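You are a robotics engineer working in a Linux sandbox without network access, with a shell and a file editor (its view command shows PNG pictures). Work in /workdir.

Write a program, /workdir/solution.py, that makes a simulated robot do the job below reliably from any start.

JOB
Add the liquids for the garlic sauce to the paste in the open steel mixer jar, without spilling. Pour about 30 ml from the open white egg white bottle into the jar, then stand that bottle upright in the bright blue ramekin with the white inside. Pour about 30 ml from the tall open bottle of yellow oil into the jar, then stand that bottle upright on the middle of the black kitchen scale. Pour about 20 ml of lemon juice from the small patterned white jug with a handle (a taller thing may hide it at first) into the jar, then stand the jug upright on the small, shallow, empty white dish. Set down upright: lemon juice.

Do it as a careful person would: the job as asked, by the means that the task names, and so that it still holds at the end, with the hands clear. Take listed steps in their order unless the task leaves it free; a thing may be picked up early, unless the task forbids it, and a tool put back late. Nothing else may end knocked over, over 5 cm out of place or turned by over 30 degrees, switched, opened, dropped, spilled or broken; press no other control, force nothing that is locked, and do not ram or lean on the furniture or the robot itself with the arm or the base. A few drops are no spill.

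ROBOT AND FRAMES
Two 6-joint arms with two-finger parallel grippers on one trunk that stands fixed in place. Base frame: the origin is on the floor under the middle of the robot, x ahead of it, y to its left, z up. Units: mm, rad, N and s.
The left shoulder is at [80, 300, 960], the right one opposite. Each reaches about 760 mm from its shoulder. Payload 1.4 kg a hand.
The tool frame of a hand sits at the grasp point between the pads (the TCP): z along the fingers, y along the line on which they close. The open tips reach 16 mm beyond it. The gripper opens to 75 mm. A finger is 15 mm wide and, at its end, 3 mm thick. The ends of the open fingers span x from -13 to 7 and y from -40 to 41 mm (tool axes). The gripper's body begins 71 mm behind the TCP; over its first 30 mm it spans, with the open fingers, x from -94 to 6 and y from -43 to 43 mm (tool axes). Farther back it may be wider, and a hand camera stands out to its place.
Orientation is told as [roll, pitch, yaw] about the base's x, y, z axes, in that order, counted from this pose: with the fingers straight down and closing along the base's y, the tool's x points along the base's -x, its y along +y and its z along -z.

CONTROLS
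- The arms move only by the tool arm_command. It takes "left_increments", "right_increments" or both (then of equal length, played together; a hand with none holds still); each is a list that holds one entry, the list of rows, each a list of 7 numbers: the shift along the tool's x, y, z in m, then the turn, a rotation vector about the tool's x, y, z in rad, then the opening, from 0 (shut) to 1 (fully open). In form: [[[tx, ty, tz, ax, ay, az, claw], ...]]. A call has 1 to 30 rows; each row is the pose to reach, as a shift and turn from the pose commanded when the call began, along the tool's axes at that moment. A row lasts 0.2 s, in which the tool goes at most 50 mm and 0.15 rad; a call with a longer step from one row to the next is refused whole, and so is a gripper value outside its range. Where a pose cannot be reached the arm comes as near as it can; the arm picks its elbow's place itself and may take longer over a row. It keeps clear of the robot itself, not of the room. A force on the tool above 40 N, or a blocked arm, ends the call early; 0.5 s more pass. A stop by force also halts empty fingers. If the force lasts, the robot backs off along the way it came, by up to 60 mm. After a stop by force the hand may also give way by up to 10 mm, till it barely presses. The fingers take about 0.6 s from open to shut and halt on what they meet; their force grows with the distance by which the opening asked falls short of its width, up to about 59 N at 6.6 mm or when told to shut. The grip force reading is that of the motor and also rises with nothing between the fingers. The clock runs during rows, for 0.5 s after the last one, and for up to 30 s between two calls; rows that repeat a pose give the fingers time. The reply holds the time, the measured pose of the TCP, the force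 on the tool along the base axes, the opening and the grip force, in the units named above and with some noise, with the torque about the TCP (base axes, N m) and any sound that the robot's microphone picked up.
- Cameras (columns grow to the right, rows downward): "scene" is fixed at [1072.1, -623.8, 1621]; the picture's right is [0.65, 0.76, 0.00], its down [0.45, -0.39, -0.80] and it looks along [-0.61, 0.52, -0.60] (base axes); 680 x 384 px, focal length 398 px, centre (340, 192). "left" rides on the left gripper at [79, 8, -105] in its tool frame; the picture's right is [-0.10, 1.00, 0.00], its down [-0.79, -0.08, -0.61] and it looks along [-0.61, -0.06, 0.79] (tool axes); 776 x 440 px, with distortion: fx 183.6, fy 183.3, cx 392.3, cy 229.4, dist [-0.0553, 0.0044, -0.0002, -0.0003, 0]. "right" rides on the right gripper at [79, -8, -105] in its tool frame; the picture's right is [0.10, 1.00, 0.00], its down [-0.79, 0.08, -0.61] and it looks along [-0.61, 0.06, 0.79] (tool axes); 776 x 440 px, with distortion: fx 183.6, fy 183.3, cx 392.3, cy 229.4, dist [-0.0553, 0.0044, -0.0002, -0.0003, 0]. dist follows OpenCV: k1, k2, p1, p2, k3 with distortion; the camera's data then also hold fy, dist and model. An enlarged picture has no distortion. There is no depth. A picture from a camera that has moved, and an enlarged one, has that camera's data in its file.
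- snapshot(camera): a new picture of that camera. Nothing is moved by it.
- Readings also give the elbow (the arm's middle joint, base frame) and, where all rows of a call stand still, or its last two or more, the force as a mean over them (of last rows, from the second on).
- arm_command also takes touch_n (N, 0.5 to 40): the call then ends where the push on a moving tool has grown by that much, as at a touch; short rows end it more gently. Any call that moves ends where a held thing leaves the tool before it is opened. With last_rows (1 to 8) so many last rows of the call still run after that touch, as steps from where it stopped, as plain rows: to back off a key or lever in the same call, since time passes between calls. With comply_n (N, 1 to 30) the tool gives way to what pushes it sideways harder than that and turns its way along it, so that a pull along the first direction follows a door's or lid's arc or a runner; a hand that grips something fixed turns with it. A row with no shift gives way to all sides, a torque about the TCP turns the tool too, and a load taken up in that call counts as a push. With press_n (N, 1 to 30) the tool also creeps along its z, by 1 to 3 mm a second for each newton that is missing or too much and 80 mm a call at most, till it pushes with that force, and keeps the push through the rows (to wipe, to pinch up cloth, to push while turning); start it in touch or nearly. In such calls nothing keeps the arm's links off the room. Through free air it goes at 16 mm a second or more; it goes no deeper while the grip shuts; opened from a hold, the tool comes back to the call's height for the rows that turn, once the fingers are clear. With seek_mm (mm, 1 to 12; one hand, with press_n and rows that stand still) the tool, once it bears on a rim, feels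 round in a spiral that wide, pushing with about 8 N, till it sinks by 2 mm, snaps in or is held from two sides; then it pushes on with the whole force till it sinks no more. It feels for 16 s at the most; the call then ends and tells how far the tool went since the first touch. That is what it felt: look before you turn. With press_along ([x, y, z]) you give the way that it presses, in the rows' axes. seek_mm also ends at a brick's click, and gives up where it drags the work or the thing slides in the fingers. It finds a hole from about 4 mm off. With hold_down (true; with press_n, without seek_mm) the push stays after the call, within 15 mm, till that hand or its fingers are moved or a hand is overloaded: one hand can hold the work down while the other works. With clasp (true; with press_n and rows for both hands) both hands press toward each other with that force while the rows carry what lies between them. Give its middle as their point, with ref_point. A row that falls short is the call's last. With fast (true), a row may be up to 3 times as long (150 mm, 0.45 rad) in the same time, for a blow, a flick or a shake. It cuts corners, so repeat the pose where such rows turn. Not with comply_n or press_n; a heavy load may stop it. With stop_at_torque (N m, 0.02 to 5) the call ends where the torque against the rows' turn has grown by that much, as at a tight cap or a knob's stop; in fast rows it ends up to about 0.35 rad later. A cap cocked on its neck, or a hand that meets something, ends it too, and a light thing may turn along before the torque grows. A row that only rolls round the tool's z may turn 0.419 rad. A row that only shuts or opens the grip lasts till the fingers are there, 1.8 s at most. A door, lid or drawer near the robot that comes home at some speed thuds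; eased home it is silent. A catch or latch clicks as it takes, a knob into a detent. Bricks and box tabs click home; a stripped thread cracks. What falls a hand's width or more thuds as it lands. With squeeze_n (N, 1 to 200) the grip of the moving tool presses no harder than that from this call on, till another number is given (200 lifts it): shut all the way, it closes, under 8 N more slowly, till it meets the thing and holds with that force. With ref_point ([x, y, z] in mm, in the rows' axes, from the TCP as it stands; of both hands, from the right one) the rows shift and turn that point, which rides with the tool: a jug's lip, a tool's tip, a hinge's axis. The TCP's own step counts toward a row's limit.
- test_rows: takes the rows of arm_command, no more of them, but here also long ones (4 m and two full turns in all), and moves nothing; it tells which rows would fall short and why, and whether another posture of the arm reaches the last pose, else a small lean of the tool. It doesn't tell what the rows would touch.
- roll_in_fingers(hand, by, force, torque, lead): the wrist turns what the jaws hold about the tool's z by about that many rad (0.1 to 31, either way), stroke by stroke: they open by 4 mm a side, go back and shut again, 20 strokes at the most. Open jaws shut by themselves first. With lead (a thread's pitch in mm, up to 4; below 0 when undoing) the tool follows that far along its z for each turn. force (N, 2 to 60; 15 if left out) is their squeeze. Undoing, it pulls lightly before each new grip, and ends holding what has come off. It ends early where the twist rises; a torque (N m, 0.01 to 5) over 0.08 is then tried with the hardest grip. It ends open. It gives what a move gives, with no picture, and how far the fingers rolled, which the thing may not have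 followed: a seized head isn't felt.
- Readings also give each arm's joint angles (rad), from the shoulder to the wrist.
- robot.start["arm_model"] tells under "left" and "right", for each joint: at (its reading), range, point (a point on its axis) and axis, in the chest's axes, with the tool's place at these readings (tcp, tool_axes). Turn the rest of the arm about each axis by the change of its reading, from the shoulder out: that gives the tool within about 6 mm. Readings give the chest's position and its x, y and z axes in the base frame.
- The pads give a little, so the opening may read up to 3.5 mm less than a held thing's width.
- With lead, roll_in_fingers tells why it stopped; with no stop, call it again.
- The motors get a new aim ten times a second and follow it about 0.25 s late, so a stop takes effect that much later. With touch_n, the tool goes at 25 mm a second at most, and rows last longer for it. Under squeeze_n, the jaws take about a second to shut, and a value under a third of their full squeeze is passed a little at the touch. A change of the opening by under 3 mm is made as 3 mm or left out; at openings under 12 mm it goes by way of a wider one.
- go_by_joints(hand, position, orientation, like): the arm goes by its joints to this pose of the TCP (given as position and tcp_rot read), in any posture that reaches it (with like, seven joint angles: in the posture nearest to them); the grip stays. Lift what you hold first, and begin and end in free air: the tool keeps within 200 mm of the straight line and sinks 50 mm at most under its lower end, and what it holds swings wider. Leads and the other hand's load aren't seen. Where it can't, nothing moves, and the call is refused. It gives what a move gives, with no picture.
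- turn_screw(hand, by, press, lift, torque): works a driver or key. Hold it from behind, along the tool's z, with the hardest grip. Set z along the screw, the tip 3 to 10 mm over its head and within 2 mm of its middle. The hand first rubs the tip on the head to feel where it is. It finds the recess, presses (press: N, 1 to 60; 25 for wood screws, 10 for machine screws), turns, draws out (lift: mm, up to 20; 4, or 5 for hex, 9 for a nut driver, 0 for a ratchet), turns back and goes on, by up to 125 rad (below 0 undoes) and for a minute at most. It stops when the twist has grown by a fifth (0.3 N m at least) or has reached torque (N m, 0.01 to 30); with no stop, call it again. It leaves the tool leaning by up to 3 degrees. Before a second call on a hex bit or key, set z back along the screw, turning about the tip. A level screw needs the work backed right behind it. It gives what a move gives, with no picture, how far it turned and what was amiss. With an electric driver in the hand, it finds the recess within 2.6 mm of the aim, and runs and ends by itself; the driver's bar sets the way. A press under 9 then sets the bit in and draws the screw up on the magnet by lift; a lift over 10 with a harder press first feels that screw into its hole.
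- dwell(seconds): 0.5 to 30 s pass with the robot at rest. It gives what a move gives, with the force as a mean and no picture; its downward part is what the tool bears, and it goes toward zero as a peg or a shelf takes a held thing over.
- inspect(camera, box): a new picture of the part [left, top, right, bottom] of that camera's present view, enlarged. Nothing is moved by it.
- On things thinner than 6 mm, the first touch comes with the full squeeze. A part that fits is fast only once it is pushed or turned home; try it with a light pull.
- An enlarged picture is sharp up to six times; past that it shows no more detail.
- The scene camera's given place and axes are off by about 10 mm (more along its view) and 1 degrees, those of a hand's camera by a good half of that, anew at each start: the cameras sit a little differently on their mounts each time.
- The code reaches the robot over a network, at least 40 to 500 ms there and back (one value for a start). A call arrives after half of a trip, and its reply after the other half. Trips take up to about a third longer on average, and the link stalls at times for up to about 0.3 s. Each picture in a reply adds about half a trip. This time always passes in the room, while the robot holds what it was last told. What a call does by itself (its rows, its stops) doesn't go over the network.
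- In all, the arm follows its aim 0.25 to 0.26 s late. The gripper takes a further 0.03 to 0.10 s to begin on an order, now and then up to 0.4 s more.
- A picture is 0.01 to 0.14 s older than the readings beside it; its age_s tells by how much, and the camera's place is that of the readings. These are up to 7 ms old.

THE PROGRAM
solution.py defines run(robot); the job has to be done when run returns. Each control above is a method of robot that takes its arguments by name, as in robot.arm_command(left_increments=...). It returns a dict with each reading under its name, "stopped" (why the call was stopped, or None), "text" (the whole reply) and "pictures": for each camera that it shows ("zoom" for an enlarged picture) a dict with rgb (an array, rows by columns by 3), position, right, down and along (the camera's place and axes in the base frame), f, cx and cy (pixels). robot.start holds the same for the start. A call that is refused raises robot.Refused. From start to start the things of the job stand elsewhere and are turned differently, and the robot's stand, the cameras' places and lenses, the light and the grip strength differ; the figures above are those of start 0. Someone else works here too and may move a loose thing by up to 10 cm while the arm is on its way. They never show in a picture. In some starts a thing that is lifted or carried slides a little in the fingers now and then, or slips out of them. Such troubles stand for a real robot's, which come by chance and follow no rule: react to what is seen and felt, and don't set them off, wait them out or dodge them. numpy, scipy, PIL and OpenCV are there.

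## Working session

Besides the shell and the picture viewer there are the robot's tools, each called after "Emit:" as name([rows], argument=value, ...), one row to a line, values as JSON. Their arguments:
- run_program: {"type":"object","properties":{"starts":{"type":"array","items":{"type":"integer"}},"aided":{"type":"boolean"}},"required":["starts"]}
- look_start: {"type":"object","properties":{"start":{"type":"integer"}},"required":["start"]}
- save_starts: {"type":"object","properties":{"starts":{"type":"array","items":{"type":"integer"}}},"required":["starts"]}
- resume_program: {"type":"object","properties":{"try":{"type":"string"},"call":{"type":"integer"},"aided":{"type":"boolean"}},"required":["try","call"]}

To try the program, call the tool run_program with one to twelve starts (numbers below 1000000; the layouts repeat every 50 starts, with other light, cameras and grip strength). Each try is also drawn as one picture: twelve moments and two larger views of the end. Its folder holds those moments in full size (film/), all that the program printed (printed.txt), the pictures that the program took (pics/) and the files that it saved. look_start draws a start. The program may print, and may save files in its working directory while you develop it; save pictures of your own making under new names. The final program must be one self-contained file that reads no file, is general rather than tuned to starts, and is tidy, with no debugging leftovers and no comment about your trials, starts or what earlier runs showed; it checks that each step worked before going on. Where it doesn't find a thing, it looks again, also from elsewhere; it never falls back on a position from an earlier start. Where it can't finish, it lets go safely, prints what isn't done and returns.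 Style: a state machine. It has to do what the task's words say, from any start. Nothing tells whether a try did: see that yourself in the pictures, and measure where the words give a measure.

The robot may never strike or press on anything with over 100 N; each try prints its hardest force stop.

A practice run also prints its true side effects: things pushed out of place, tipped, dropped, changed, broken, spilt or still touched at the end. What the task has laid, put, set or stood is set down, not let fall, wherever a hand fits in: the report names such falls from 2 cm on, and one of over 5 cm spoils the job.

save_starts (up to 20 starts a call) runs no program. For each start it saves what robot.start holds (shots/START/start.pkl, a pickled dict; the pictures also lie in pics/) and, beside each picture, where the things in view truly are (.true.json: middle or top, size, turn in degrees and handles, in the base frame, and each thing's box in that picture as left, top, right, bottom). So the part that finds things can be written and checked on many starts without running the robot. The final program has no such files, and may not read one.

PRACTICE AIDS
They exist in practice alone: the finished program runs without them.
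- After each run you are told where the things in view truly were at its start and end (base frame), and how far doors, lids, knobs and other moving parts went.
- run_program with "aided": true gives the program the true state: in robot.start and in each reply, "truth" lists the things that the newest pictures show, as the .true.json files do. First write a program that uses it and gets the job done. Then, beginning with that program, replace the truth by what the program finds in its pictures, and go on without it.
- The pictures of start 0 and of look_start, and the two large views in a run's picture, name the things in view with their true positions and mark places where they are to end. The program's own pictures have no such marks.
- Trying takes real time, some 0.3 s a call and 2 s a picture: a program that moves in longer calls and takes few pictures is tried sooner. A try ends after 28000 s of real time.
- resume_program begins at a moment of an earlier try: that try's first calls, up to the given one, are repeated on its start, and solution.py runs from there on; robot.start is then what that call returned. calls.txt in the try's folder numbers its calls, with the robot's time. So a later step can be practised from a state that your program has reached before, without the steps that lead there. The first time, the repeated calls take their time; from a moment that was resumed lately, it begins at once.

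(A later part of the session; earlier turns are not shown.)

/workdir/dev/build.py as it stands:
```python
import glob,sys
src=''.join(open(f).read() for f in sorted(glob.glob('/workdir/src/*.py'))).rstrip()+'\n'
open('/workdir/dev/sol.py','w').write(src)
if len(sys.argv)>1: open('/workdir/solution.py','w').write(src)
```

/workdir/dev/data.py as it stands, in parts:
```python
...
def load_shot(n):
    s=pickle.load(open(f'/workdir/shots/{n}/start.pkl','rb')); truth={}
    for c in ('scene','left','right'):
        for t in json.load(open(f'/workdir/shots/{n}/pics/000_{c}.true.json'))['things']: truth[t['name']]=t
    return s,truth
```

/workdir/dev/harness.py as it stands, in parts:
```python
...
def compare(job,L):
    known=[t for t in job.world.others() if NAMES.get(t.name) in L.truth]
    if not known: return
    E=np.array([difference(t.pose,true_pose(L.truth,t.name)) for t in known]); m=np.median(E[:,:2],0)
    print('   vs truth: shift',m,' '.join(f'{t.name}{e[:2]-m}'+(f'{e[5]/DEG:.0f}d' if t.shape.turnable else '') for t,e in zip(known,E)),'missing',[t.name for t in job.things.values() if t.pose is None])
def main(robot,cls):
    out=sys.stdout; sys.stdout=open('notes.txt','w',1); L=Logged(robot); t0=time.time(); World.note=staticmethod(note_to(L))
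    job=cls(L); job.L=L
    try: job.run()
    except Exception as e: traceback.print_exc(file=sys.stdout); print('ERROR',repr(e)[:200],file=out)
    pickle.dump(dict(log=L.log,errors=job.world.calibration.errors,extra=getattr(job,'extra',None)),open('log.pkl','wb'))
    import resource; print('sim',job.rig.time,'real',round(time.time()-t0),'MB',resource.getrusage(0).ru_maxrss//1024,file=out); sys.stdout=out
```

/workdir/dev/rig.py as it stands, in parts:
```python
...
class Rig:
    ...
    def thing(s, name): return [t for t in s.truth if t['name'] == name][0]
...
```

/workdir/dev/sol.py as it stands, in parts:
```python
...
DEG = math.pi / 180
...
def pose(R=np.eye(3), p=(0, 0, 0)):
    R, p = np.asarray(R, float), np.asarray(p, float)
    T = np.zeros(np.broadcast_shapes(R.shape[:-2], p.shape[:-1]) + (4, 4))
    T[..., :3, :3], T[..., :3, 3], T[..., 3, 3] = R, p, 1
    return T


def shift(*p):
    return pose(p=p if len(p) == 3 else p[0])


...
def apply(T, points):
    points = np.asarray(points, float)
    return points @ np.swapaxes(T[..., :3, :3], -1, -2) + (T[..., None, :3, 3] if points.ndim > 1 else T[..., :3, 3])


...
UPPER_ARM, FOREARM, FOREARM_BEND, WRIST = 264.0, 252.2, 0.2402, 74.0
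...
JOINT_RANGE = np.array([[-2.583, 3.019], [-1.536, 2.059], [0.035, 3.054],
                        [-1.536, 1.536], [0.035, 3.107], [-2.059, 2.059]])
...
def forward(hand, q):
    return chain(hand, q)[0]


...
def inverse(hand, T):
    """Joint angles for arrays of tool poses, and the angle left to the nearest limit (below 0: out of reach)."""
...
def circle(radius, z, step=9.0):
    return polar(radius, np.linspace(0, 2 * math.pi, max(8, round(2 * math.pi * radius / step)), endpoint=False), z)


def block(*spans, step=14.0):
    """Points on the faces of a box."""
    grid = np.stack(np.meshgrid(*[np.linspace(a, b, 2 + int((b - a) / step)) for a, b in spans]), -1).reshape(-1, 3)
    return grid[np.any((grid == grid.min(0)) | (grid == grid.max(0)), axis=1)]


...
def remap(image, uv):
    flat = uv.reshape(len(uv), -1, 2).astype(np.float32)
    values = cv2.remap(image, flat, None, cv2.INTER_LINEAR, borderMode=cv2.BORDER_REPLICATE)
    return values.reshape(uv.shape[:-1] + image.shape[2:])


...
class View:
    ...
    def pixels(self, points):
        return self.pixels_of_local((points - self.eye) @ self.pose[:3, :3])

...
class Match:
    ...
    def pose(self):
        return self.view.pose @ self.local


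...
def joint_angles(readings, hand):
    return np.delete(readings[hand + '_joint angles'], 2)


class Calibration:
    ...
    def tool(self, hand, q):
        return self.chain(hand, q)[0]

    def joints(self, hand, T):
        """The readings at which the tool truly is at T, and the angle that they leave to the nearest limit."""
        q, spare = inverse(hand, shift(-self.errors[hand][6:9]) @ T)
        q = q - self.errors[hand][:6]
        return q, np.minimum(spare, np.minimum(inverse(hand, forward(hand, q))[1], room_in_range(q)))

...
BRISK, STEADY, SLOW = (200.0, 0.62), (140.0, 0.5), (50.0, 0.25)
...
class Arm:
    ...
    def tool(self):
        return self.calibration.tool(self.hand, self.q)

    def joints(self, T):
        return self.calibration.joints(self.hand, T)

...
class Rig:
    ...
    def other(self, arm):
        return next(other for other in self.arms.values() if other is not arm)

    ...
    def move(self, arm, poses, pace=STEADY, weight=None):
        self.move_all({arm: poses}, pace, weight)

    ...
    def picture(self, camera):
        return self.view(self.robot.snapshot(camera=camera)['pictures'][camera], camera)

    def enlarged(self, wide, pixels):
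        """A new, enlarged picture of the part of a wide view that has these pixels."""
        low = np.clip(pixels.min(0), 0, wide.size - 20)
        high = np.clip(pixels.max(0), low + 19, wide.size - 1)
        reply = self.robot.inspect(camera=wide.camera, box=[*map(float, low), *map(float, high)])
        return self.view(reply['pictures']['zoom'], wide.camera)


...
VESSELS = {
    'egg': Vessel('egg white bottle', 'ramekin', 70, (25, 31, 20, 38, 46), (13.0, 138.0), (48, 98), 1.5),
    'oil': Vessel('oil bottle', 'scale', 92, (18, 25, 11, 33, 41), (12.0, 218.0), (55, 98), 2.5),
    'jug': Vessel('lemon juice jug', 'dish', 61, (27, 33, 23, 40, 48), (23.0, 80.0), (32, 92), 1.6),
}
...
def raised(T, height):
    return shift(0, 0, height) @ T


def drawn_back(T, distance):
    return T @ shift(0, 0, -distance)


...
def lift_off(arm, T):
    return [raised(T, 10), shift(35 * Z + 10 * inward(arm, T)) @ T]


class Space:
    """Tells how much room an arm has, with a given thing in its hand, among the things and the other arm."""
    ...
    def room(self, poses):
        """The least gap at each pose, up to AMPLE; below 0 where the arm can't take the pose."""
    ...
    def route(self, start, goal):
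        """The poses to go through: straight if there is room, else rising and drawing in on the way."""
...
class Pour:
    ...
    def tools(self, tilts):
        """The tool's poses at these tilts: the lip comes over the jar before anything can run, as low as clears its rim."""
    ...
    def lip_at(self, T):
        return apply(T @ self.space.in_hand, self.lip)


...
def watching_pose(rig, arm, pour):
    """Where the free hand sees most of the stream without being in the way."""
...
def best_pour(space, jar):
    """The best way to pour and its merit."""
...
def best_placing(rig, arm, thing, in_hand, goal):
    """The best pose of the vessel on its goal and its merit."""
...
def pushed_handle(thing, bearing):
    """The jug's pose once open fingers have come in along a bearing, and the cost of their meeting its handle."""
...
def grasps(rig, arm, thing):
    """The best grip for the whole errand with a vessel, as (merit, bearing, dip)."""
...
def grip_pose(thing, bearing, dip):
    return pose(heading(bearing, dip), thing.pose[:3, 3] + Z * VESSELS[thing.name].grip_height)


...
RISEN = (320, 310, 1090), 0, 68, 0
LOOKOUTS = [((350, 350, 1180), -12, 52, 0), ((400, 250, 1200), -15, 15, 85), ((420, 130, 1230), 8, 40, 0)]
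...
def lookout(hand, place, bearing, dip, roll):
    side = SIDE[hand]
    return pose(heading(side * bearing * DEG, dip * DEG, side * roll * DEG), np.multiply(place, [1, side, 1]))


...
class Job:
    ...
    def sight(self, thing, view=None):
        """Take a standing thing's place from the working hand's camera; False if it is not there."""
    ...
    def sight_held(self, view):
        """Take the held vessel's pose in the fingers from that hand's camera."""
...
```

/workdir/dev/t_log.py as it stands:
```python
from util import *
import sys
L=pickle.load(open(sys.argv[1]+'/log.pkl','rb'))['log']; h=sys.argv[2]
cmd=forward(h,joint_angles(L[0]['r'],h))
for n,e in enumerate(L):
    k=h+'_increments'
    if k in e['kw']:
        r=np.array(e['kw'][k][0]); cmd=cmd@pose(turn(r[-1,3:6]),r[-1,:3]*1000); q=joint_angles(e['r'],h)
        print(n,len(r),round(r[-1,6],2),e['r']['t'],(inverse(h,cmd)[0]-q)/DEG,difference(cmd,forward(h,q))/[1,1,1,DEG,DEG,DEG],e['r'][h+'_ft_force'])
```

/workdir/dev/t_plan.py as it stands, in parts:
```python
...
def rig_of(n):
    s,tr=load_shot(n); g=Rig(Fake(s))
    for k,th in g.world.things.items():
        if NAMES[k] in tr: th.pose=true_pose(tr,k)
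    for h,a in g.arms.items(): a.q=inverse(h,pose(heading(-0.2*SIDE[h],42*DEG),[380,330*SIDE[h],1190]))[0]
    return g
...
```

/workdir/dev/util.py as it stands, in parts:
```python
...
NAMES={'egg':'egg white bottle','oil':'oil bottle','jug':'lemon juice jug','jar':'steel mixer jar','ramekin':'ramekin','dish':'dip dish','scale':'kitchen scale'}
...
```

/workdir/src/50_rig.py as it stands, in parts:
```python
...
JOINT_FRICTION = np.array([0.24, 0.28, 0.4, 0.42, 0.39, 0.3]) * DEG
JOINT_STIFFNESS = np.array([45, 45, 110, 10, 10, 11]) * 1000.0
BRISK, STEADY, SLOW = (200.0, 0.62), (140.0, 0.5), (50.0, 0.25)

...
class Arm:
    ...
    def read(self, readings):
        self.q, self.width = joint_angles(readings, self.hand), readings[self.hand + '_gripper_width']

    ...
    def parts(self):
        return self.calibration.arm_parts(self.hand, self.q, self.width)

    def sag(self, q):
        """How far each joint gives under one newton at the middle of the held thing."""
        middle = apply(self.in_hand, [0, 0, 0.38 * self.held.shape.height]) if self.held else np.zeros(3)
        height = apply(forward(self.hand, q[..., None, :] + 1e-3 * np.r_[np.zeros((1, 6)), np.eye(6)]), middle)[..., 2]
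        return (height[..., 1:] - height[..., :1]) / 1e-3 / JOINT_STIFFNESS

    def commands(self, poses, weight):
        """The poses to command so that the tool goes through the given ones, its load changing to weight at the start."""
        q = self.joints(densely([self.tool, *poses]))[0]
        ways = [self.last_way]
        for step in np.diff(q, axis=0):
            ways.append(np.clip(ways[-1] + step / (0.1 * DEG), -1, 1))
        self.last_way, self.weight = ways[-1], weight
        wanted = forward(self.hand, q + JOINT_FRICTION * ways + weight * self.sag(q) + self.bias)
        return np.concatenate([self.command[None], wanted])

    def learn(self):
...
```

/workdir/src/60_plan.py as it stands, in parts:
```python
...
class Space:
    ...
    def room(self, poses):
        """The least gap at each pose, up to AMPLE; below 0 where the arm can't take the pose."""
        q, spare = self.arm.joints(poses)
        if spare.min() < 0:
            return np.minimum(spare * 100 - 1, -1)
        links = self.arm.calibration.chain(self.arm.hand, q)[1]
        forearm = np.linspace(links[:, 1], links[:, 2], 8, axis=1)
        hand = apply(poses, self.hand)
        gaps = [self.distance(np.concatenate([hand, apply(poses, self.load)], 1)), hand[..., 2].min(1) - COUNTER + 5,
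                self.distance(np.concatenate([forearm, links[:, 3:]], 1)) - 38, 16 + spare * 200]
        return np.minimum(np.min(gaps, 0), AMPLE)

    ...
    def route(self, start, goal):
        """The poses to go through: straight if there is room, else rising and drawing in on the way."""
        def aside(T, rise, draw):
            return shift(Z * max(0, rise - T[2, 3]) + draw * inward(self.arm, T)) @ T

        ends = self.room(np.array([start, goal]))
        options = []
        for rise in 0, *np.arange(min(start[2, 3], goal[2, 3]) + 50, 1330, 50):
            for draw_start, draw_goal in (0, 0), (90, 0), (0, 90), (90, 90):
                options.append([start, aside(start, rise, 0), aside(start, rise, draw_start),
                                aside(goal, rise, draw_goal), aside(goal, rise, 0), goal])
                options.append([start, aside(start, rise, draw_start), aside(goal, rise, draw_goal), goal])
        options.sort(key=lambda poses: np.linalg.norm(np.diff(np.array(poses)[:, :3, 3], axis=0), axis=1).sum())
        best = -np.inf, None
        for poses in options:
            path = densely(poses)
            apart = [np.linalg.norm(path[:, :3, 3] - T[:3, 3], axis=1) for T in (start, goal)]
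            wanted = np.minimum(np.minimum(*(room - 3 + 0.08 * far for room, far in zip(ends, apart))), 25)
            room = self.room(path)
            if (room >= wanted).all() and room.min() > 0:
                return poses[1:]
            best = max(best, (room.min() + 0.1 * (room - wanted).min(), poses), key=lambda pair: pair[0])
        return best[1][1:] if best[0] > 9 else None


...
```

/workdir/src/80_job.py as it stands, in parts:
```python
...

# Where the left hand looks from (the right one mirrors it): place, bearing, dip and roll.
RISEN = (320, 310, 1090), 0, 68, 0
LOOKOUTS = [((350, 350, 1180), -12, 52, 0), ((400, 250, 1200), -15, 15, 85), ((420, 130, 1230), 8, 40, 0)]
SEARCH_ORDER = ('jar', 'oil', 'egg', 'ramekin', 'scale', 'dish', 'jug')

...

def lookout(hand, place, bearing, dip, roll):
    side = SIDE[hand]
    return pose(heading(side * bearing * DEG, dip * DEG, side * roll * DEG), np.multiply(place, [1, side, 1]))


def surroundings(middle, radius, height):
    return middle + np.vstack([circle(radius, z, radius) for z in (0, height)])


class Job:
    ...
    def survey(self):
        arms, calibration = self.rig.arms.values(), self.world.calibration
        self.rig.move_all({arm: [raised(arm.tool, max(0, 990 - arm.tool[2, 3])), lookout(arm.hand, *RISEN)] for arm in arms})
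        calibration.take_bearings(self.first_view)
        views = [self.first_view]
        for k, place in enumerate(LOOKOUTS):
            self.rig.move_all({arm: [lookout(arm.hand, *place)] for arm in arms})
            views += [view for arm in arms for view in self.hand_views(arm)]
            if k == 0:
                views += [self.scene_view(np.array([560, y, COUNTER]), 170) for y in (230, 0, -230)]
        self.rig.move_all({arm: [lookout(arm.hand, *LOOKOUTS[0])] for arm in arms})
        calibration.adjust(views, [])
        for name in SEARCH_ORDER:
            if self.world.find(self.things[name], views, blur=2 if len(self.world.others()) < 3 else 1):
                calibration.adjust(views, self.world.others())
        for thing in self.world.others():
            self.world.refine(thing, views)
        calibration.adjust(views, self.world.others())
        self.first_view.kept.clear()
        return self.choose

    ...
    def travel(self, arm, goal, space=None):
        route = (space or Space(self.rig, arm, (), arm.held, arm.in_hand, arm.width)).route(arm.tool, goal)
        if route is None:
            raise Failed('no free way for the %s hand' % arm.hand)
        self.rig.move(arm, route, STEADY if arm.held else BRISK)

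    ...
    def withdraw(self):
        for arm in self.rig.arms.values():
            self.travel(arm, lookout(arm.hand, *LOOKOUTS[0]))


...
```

View /workdir/runs/017_start13/film.png

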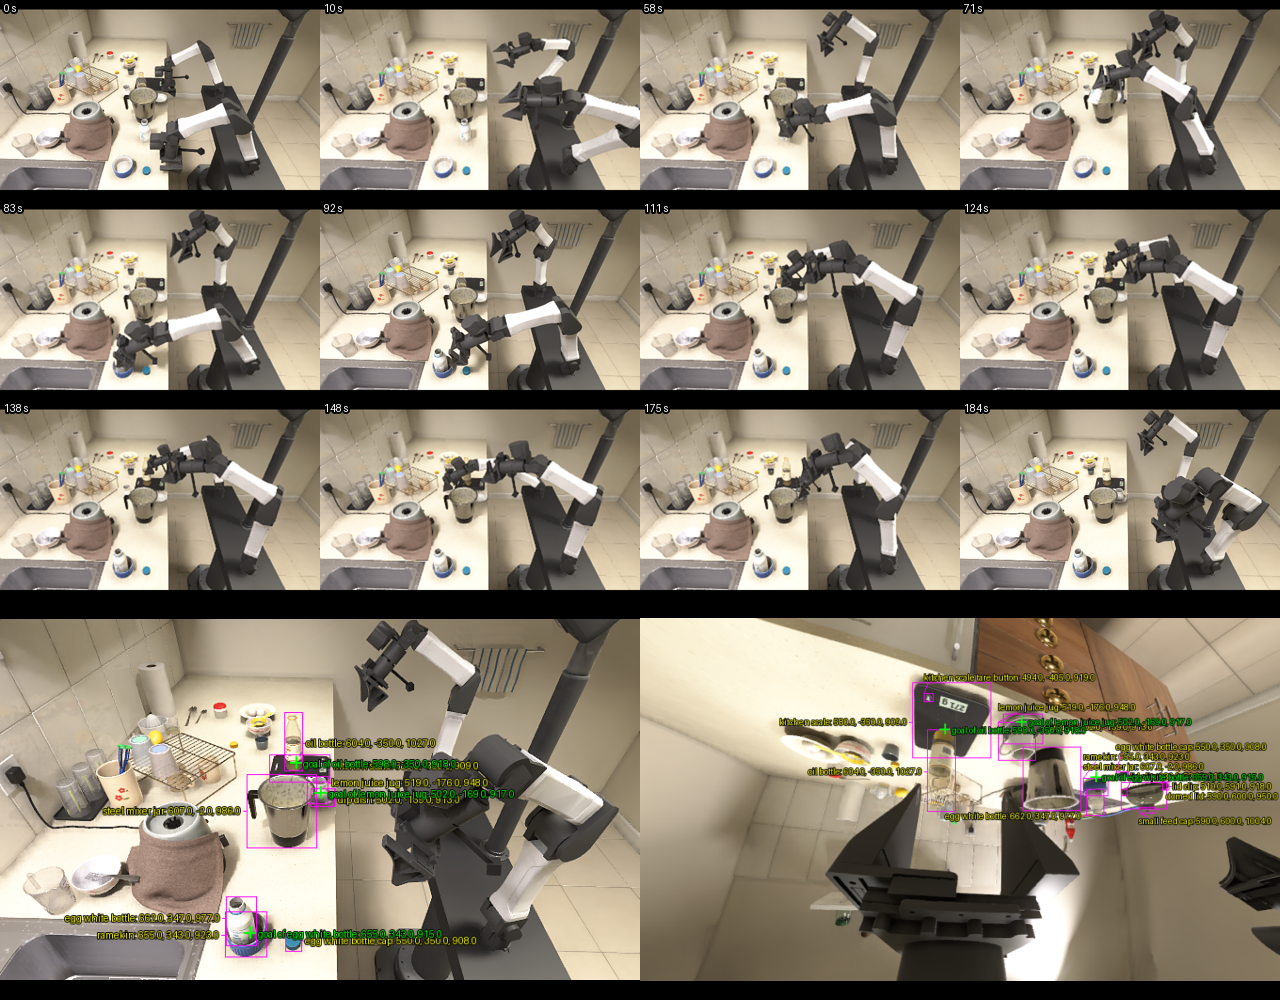

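```bash
cd /workdir && cat > dev/t_watch.py <<'E'
from t_plan import *
for n in range(int(sys.argv[1]),int(sys.argv[2])):
    g=rig_of(n); T=g.world.things
    for h,a in g.arms.items(): a.q=inverse(h,lookout(h,*LOOKOUTS[0]))[0]
    if any(t.pose is None for t in T.values()): continue
    for k,v in VESSELS.items():
        a=g.arms['left' if k=='egg' else 'right']; w=g.other(a); th=T[k]
        m,b,d=grasps(g,a,th); G=grip_pose(th,b,d); gp,cost=pushed_handle(th,b); ih=inv(G)@gp
        a.q=inverse(a.hand,lift_off(a,G)[1])[0]; th.pose=a.tool@ih
        sp=Space(g,a,(),th,ih,60); pm,p=best_pour(sp,T['jar']); lm,st=best_placing(g,a,th,ih,T[v.goal]); t1=time.time()
        W=watching_pose(g,w,p); S=Space(g,w); r=S.route(w.tool,W)
        print(n,k,W[:3,3].round(),'room',S.room(np.array([w.tool,W])),'spare',w.joints(W)[1].round(2),w.joints(W)[0],r is not None,round(time.time()-t1,1))
        w.q=w.joints(W)[0]; th.pose=st; a.q=inverse(a.hand,drawn_back(st@inv(ih),70))[0]
E
cd dev && python3 t_watch.py 0 1; python3 t_watch.py 9 10; cd ..; python3 dev/t_log.py runs/017_start0 right; cat dev/data.py
```

```text
0 egg [ 519.  -84. 1234.] room [24.12 35.  ] spare 0.37 [ 0.36  0.31  0.86  0.78  1.3  -0.11] True 0.1
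0 oil [ 482.   63. 1269.] room [31.74 35.  ] spare 0.17 [0.52 0.33 0.66 0.95 1.59 0.01] True 0.1
0 jug [ 544.   74. 1207.] room [35. 35.] spare 0.27 [ 0.29  0.45  0.76  0.79  1.03 -0.23] True 0.1
9 egg [ 402.  -83. 1232.] room [24.12 35.  ] spare 0.43 [ 0.38  0.12  0.94  1.11  1.03 -0.34] True 0.1
9 oil [ 365.   82. 1243.] room [30.79 35.  ] spare 0.51 [ 0.63 -0.06  1.11  1.03  1.6   0.01] True 0.1
9 jug [ 342.  141. 1242.] room [35. 35.] spare 0.43 [ 0.36 -0.2   1.21  1.1   1.22 -0.21] True 0.1
1 8 1.0 2.3 [-0.06 -0.25  0.05  0.1  -0.27 -0.12] [-1.06  0.46  0.69  0.2  -0.11  0.15] [4.5, 1.2, 4.7]
2 5 1.0 4.0 [-0.06  0.42 -0.44  0.35 -0.29 -0.15] [ 0.7   0.2  -0.34  0.22  0.24  0.22] [-3.2, 3.9, -7.5]
10 16 1.0 9.2 [ 0.22 -0.1   0.44 -0.63 -0.3  -0.3 ] [ 0.29  2.32 -0.36 -0.13 -0.33  0.59] [0.5, -0.7, 2.1]
15 17 1.0 14.3 [ -0.31   7.91 -15.56   9.53  -0.85   3.23] [-0.85  1.86 -1.75  1.91  1.56 -1.79] [0.8, 2.0, 2.1]
20 8 1.0 17.2 [-14.29   1.88  -2.36   8.29 -11.87 -13.11] [-24.38 -48.64 -10.42   2.59   4.72   3.09] [-0.6, -0.2, -2.1]
import glob, pickle, json, cv2, numpy as np
def load_run(run):
    """list of dicts: pic (with rgb), cam, q (of that hand), truth at the time"""
    log=pickle.load(open(run+'/log.pkl','rb'))
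    files=[f for f in sorted(glob.glob(run+'/pics/*.png')) if not f.split('/')[-1].startswith('000')]
    out=[]; last={}; truth={}; k=0
    for e in log:
        r=e['r']; last.update(r)
        for t in r.get('truth') or []: truth[t['name']]=t
        for c,p in (r.get('pictures') or {}).items():
            p=dict(p); p['rgb']=cv2.imread(files[k])[...,::-1].copy(); f=files[k]; k+=1
            cam=c
            if c=='zoom':
                cam='scene'
                for h in ('left','right'):
                    if h+'_position' in last and np.linalg.norm(p['position']-np.array(last[h+'_position']))<150: cam=h
            out.append(dict(pic=p,cam=cam,zoom=c=='zoom',file=f,q=None if cam=='scene' else np.delete(last[cam+'_joint angles'],2),truth=dict(truth),last=dict(last)))
    for o in out: o['all']=truth
    return out
def load_shot(n):
    s=pickle.load(open(f'/workdir/shots/{n}/start.pkl','rb')); truth={}
    for c in ('scene','left','right'):
        for t in json.load(open(f'/workdir/shots/{n}/pics/000_{c}.true.json'))['things']: truth[t['name']]=t
    return s,truth
```

```bash
cd /workdir/dev && cat > /tmp/a.py <<'E'
import sys; sys.path.insert(0,'/workdir/dev')
from util import *
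for L in [RISEN]+LOOKOUTS:
    q,s=inverse('left',lookout('left',*L)); print(L,q,s)
print(JOINT_RANGE.T)
for s in (0,9):
    d=pickle.load(open(f'/workdir/runs/017_start{s}/log.pkl','rb')); L=d['log']
    for n in (2,10,15,20,len(L)-2):
        if 'right_joint angles' in L[n]['r']: print(s,n,joint_angles(L[n]['r'],'left'),joint_angles(L[n]['r'],'right'))
    print({k:e/([DEG]*6+[1]*6+[DEG]*3) for k,e in d['errors'].items() if k!='scene'})
E
python3 /tmp/a.py; grep -n "reach" ../runs/017_start0/notes.txt ../runs/017_start9/notes.txt
```

```text
((320, 310, 1090), 0, 68, 0) [-0.04 -0.14  1.51  1.39  1.56 -0.04] 0.14660815822187856
((350, 350, 1180), -12, 52, 0) [-0.28 -0.04  1.08  1.5   1.28 -0.4 ] 0.04059233981769461
((400, 250, 1200), -15, 15, 85) [ 0.28 -0.59  2.05  0.37  1.59 -1.48] 0.5813561610433344
((420, 130, 1230), 8, 40, 0) [0.61 0.49 0.24 1.69 2.12 0.54] -0.35723344853439776
[[-2.58 -1.54  0.04 -1.54  0.04 -2.06]
 [ 3.02  2.06  3.05  1.54  3.11  2.06]]
0 2 [-0.28 -0.05  1.1   1.49  1.28 -0.4 ] [-0.28 -0.04  1.08  1.49  1.28 -0.4 ]
0 10 [ 0.28 -0.58  2.03  0.38  1.59 -1.48] [ 0.29 -0.59  2.05  0.37  1.59 -1.48]
0 15 [0.61 0.36 0.52 1.52 2.13 0.49] [0.61 0.36 0.52 1.52 2.13 0.49]
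0 20 [-0.01  0.06  0.84  1.52  1.49 -0.1 ] [-0.04  0.07  0.85  1.52  1.47 -0.12]
0 30 [ 0.44  0.12  2.01 -0.09  1.51 -0.01] [-0.04  0.06  0.85  1.52  1.47 -0.12]
{'left': array([ 0.32,  0.37,  0.48, -1.84,  2.14,  0.07, -4.56, -2.08,  5.81,  7.13,  0.93,  3.9 , -0.39, -0.26,  0.19]), 'right': array([-0.45,  0.04,  1.07,  2.69, -0.22,  3.05, 14.32, -3.31,  1.5 ,  4.53,  5.27, -3.95, -0.22, -0.37, -0.51])}
9 2 [-0.27 -0.05  1.09  1.5   1.28 -0.39] [-0.28 -0.04  1.08  1.5   1.28 -0.4 ]
9 10 [ 0.28 -0.59  2.04  0.38  1.58 -1.48] [ 0.29 -0.59  2.06  0.36  1.59 -1.48]
9 15 [0.61 0.36 0.52 1.53 2.14 0.49] [0.61 0.36 0.54 1.52 2.13 0.49]
9 20 [-0.11 -0.07  1.12  1.4   1.41 -0.2 ] [ 0.01  0.07  0.82  1.53  1.5  -0.08]
9 30 [ 0.36 -0.35  2.36  0.2   1.59  0.03] [ 0.01  0.07  0.82  1.53  1.5  -0.08]
{'left': array([ -0.81,   0.51,   0.34,  -5.23,  -1.99,  -2.42, -18.91,  -0.1 ,   6.39,  -0.95,   3.84,   0.16,   0.12,  -0.66,   0.24]), 'right': array([ -0.47,   0.57,   0.48,   0.75,   0.31,  -7.66,   4.94,   9.33,   4.94, -10.03,   1.08,  12.23,  -0.27,  -0.03,  -0.88])}
../runs/017_start0/notes.txt:2:20     left hand out of reach, approached as far as the arm can row 6 (row 6: joint 4 at its end (1 is at the shoulder); short by 23.0 mm and 0.035 rad)
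../runs/017_start0/notes.txt:3:20     right hand out of reach, approached as far as the arm can row 6 (row 6: joint 4 at its end (1 is at the shoulder); short by 19.0 mm and 0.035 rad)
../runs/017_start0/notes.txt:19: 22 STATE reach_in 49.80
../runs/017_start9/notes.txt:2:15     left hand out of reach, approached as far as the arm can row 17 (row 17: joint 4 at its end (1 is at the shoulder); short by 3.0 mm and 0.035 rad)
../runs/017_start9/notes.txt:3:20     right hand out of reach, approached as far as the arm can row 6 (row 6: joint 4 at its end (1 is at the shoulder); short by 25.0 mm and 0.052 rad)
../runs/017_start9/notes.txt:19: 22 STATE reach_in 50.70
```

```bash
cd /workdir && python3 - <<'E'
import re
p='src/50_rig.py'; s=open(p).read()
s=s.replace('''        wanted = forward(self.hand, q + JOINT_FRICTION * ways + weight * self.sag(q) + self.bias)
        return np.concatenate([self.command[None], wanted])
''','''        wanted = np.clip(q + JOINT_FRICTION * ways + weight * self.sag(q) + self.bias, *COMMAND_RANGE.T)
        return np.concatenate([self.command[None], forward(self.hand, wanted)])

    def swing_to(self, q):
        """The poses on the way to a posture if each joint turns evenly."""
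        return list(self.calibration.tool(self.hand, np.linspace(self.q, q, 12)[1:]))
''')
s=s.replace('''BRISK, STEADY''','''COMMAND_RANGE = JOINT_RANGE + [0.012, -0.012] + np.outer(np.arange(6) == 2, [FOREARM_BEND + 0.05, 0])
BRISK, STEADY''')
open(p,'w').write(s)
p='src/80_job.py'; s=open(p).read()
a=s.index('# Where the left hand looks from'); b=s.index('SEARCH_ORDER')
s=s[:a]+'''# The postures from which either hand looks over the counter.
RISEN = (-0.04, -0.14, 1.51, 1.39, 1.56, -0.04)
LOOKOUTS = [(-0.28, -0.04, 1.12, 1.43, 1.28, -0.40), (0.28, -0.59, 2.05, 0.37, 1.59, -1.48), (0.61, 0.33, 0.58, 1.45, 2.13, 0.49)]
'''+s[b:]
a=s.index('def lookout('); b=s.index('def surroundings')
s=s[:a]+s[b:]
s=s.replace("lookout(arm.hand, *RISEN)]","forward(arm.hand, RISEN)]")
s=s.replace("{arm: [lookout(arm.hand, *place)] for arm in arms}","{arm: arm.swing_to(place) for arm in arms}")
s=s.replace("{arm: [lookout(arm.hand, *LOOKOUTS[0])] for arm in arms}","{arm: arm.swing_to(LOOKOUTS[0]) for arm in arms}")
s=s.replace("self.travel(arm, lookout(arm.hand, *LOOKOUTS[0]))","self.travel(arm, self.world.calibration.tool(arm.hand, LOOKOUTS[0]))")
open(p,'w').write(s)
p='src/60_plan.py'; s=open(p).read()
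s=s.replace('''        options = []
        for rise in 0, *np''','''        options = [] if self.held else [[start, *self.arm.swing_to(self.arm.joints(goal)[0])]]
        for rise in 0, *np''')
s=s.replace('''        if spare.min() < 0:
            return np.minimum(spare * 100 - 1, -1)''','''        if spare.min() < -0.03:
            return np.minimum(spare * 100, -1)''')
open(p,'w').write(s)
E
python3 dev/build.py; cat > /tmp/a.py <<'E'
import sys; sys.path.insert(0,'/workdir/dev')
from t_plan import *
g=rig_of(9); a,b=g.arms.values()
for A,B in zip([RISEN]+LOOKOUTS,LOOKOUTS+LOOKOUTS[:1]):
    gaps=[]
    for q in np.linspace(A,B,9):
        a.q=b.q=q; P=np.vstack(a.parts()); gaps.append((2*P[:,1].min(), P[P[:,0]>300][:,2].min()))
    print(forward('left',B)[:3,3],np.array(gaps).T.round())
E
python3 /tmp/a.py; ls runs/013_start0/pics | head -80 | tr '\n' ' '
```

```text
[ 361.98  354.27 1175.88] [[ 497.  505.  508.  508.  509.  510.  511.  513.  515.]
 [1072. 1082. 1092. 1103. 1114. 1125. 1136. 1148. 1158.]]
[ 400.18  251.09 1200.83] [[ 515.  506.  483.  448.  419.  394.  375.  359.  347.]
 [1158. 1152. 1147. 1145. 1144. 1145. 1148. 1152. 1155.]]
[ 423.28  132.38 1219.68] [[ 347.  304.  265.  231.  202.  179.  161.  150.  131.]
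 [1155. 1165. 1172. 1180. 1188. 1195. 1200. 1203. 1204.]]
[ 361.98  354.27 1175.88] [[ 131.  201.  267.  327.  383.  437.  486.  517.  515.]
 [1204. 1195. 1188. 1181. 1175. 1170. 1165. 1162. 1158.]]
029_scene.json 029_scene.png 063_zoom.json 063_zoom.png 080_left.json 080_left.png 083_zoom.json 083_zoom.png 087_zoom.json 087_zoom.png 090_zoom.json 090_zoom.png 094_zoom.json 094_zoom.png 097_zoom.json 097_zoom.png 101_zoom.json 101_zoom.png 104_zoom.json 104_zoom.png 108_zoom.json 108_zoom.png 111_zoom.json 111_zoom.png 115_zoom.json 115_zoom.png 
```

```bash
cd /workdir && cat > /tmp/a.py <<'E'
import sys; sys.path.insert(0,'/workdir/dev')
from util import *
for n in range(30):
    s,tr=load_shot(n); print(n,' '.join(f"{k}{np.array(tr[NAMES[k]]['centre'][:2]).round().astype(int).tolist()}" for k in ('egg','jar','scale') if NAMES[k] in tr),end=' | ' if n%2==0 else '\n')
E
python3 /tmp/a.py; python3 dev/mont.py 013 087,094,101,108 4 0.5
```

```text
0 egg[506, 76] jar[654, -20] scale[580, -350] | 1 egg[414, 143] jar[504, -20] scale[430, -350]
2 egg[507, 181] jar[554, -20] scale[480, -350] | 3 egg[419, 245] jar[527, 11] scale[480, -350]
4 egg[438, 259] jar[554, -20] scale[480, -350] | 5 egg[468, 152] jar[541, 4] scale[480, -350]
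6 egg[556, 177] jar[554, -20] scale[480, -350] | 7 egg[581, 133] jar[554, -20] scale[480, -350]
8 egg[435, 125] jar[554, -20] scale[480, -350] | 9 egg[390, 174] jar[459, 19] scale[480, -350]
10 egg[659, 166] jar[630, -3] scale[580, -350] | 11 egg[498, 159] jar[654, -20] scale[580, -350]
12 egg[524, 246] jar[654, -20] scale[580, -350] | 13 egg[571, 164] jar[607, -2] scale[580, -350]
14 egg[568, 173] jar[554, -20] scale[480, -350] | 15 egg[440, 207] jar[554, -20] scale[480, -350]
16 egg[620, 163] jar[619, 20] scale[580, -350] | 17 egg[521, 155] jar[554, 30] scale[480, -300]
18 egg[596, 139] jar[463, 11] scale[480, -350] | 19 egg[502, 216] jar[480, 77] scale[480, -300]
20 egg[675, 169] jar[654, -20] scale[580, -350] | 21 egg[400, 151] jar[479, -34] scale[480, -400]
22 egg[590, 248] jar[554, 80] scale[480, -250] | 23 egg[545, 188] jar[554, -20] scale[480, -350]
24 egg[558, 60] jar[554, -70] scale[480, -400] | 25 egg[673, 178] jar[628, 5] scale[580, -350]
26 egg[436, 294] jar[551, 12] scale[480, -300] | 27 egg[626, 120] jar[654, -20] scale[580, -350]
28 egg[539, 123] jar[654, -20] scale[580, -350] | 29 egg[547, 118] jar[554, -20] scale[480, -350]
```

View /workdir/pics/a.png

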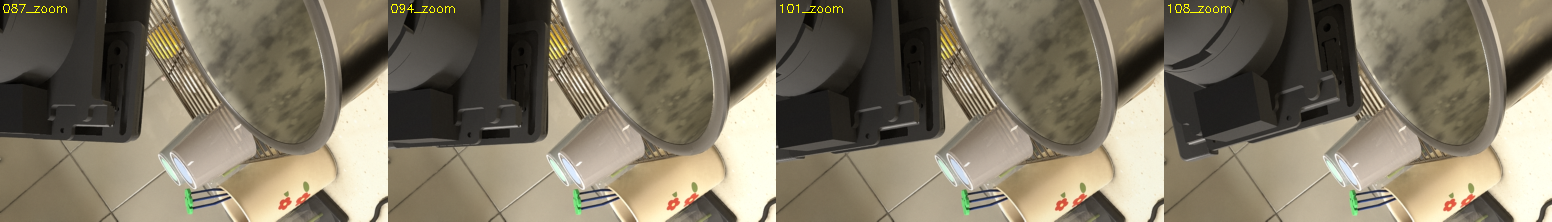

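```bash
cd /workdir && cat > dev/expt.py <<'E'
"""Pour experiments with weighing (development only)."""
from harness import *
import os
START=int(os.getcwd().split('start')[-1]) if 'start' in os.getcwd() else 0
class Expt(Job):
    which='egg'; cycles=1
    def survey(self):
        n=super().survey(); compare(self,self.L); self.extra=[]; self.weighings=0
        VESSELS['egg'].goal=VESSELS['jug'].goal='scale'
        self.to_place=[self.which]; self.to_pour=[]
        if self.which=='jug': VESSELS['oil'].goal='dish'; self.to_place=['oil','jug']
        return n
    def choose(self):
        n=super().choose(); self.arm=self.rig.arms['right']; return n
    def release(self):
        rig,arm=self.rig,self.arm
        super().release()
        if self.thing.name!=self.which: return self.choose
        T=arm.tool; self.travel(arm,shift(0,0,60)@drawn_back(T,75))
        wide=rig.picture(arm.hand); sc=self.things['scale']
        pts=apply(sc.pose,block((-102,-68),(-36,36),(18,18.1)))
        v=rig.enlarged(wide,wide.pixels(pts))
        g=np.stack(np.meshgrid(np.arange(-66,-106,-.5),np.arange(38,-38,-.5),[18],indexing='ij'),-1)[:,:,0]
        im=remap(v.rgb,v.pixels(apply(sc.pose,g)))
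        cv2.imwrite(f'w{self.weighings}.png',im[...,::-1]); self.weighings+=1
        if self.weighings>self.cycles: return None
        self.to_place=[self.which]; self.to_pour=[self.which]
        self.things['scale'].pose=raised(sc.pose,-30); 
        merit,*self.grip=grasps(rig,arm,self.thing); self.travel(arm,drawn_back(grip_pose(self.thing,*self.grip),85)); self.sight(self.thing)
        sc.pose=raised(sc.pose,30)
        return self.reach_in
    def start_watch(self):
        rig,arm,way=self.rig,self.arm,self.way; self.to_pour.remove(self.thing.name)
        self.tilt=self.vessel.dry_tilt
        rig.move(arm,way.tools(np.linspace(0,self.tilt,5)))
        self.sight_held(rig.picture(arm.hand))
        self.wide=rig.picture(rig.other(arm).hand)
        lip=way.lip_at(way.tools(np.array([0.85*self.vessel.steepest]))[0])
        self.box=self.wide.pixels(lip+np.vstack([circle(45,30),circle(45,-130)]))
    def shot(self):
        v=self.rig.enlarged(self.wide,self.box)
        self.extra.append(dict(n=self.L.n,cycle=self.weighings,tilt=self.tilt,t=self.rig.time,vessel=self.thing.pose.copy(),lip=self.way.lip_at(self.arm.tool),bearing=self.way.bearing,pose=v.pose,focal=v.focal,centre=v.centre,jar=self.things['jar'].pose.copy(),weight=self.arm.weight,q=self.arm.q))
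        return v
    def tip(self,tilt,pace=SLOW):
        self.rig.move(self.arm,self.way.tools(np.linspace(self.tilt,tilt,4)[1:]),pace); self.tilt=tilt
    def end_watch(self):
        self.tip(self.tilt-12*DEG,STEADY); self.shot(); self.tip(self.vessel.dry_tilt,STEADY); self.shot()
        self.sight_held(self.rig.picture(self.arm.hand)); self.tip(0,STEADY)
        return self.carry_to_goal
E
cat > solution.py <<'E'
import sys; sys.path.insert(0,'/workdir/dev')
from expt import *
class Dev(Expt):
    which={0:'egg',24:'egg',13:'jug',9:'jug'}[START]
    def pour(self):
        self.start_watch(); self.shot()
        while self.tilt<self.vessel.steepest-8*DEG:
            self.tip(self.tilt+(3 if self.which=='egg' else 4)*DEG); self.shot(); self.shot()
        return self.end_watch()
def run(robot): main(robot,Dev)
E
```

```text
(no output)
```

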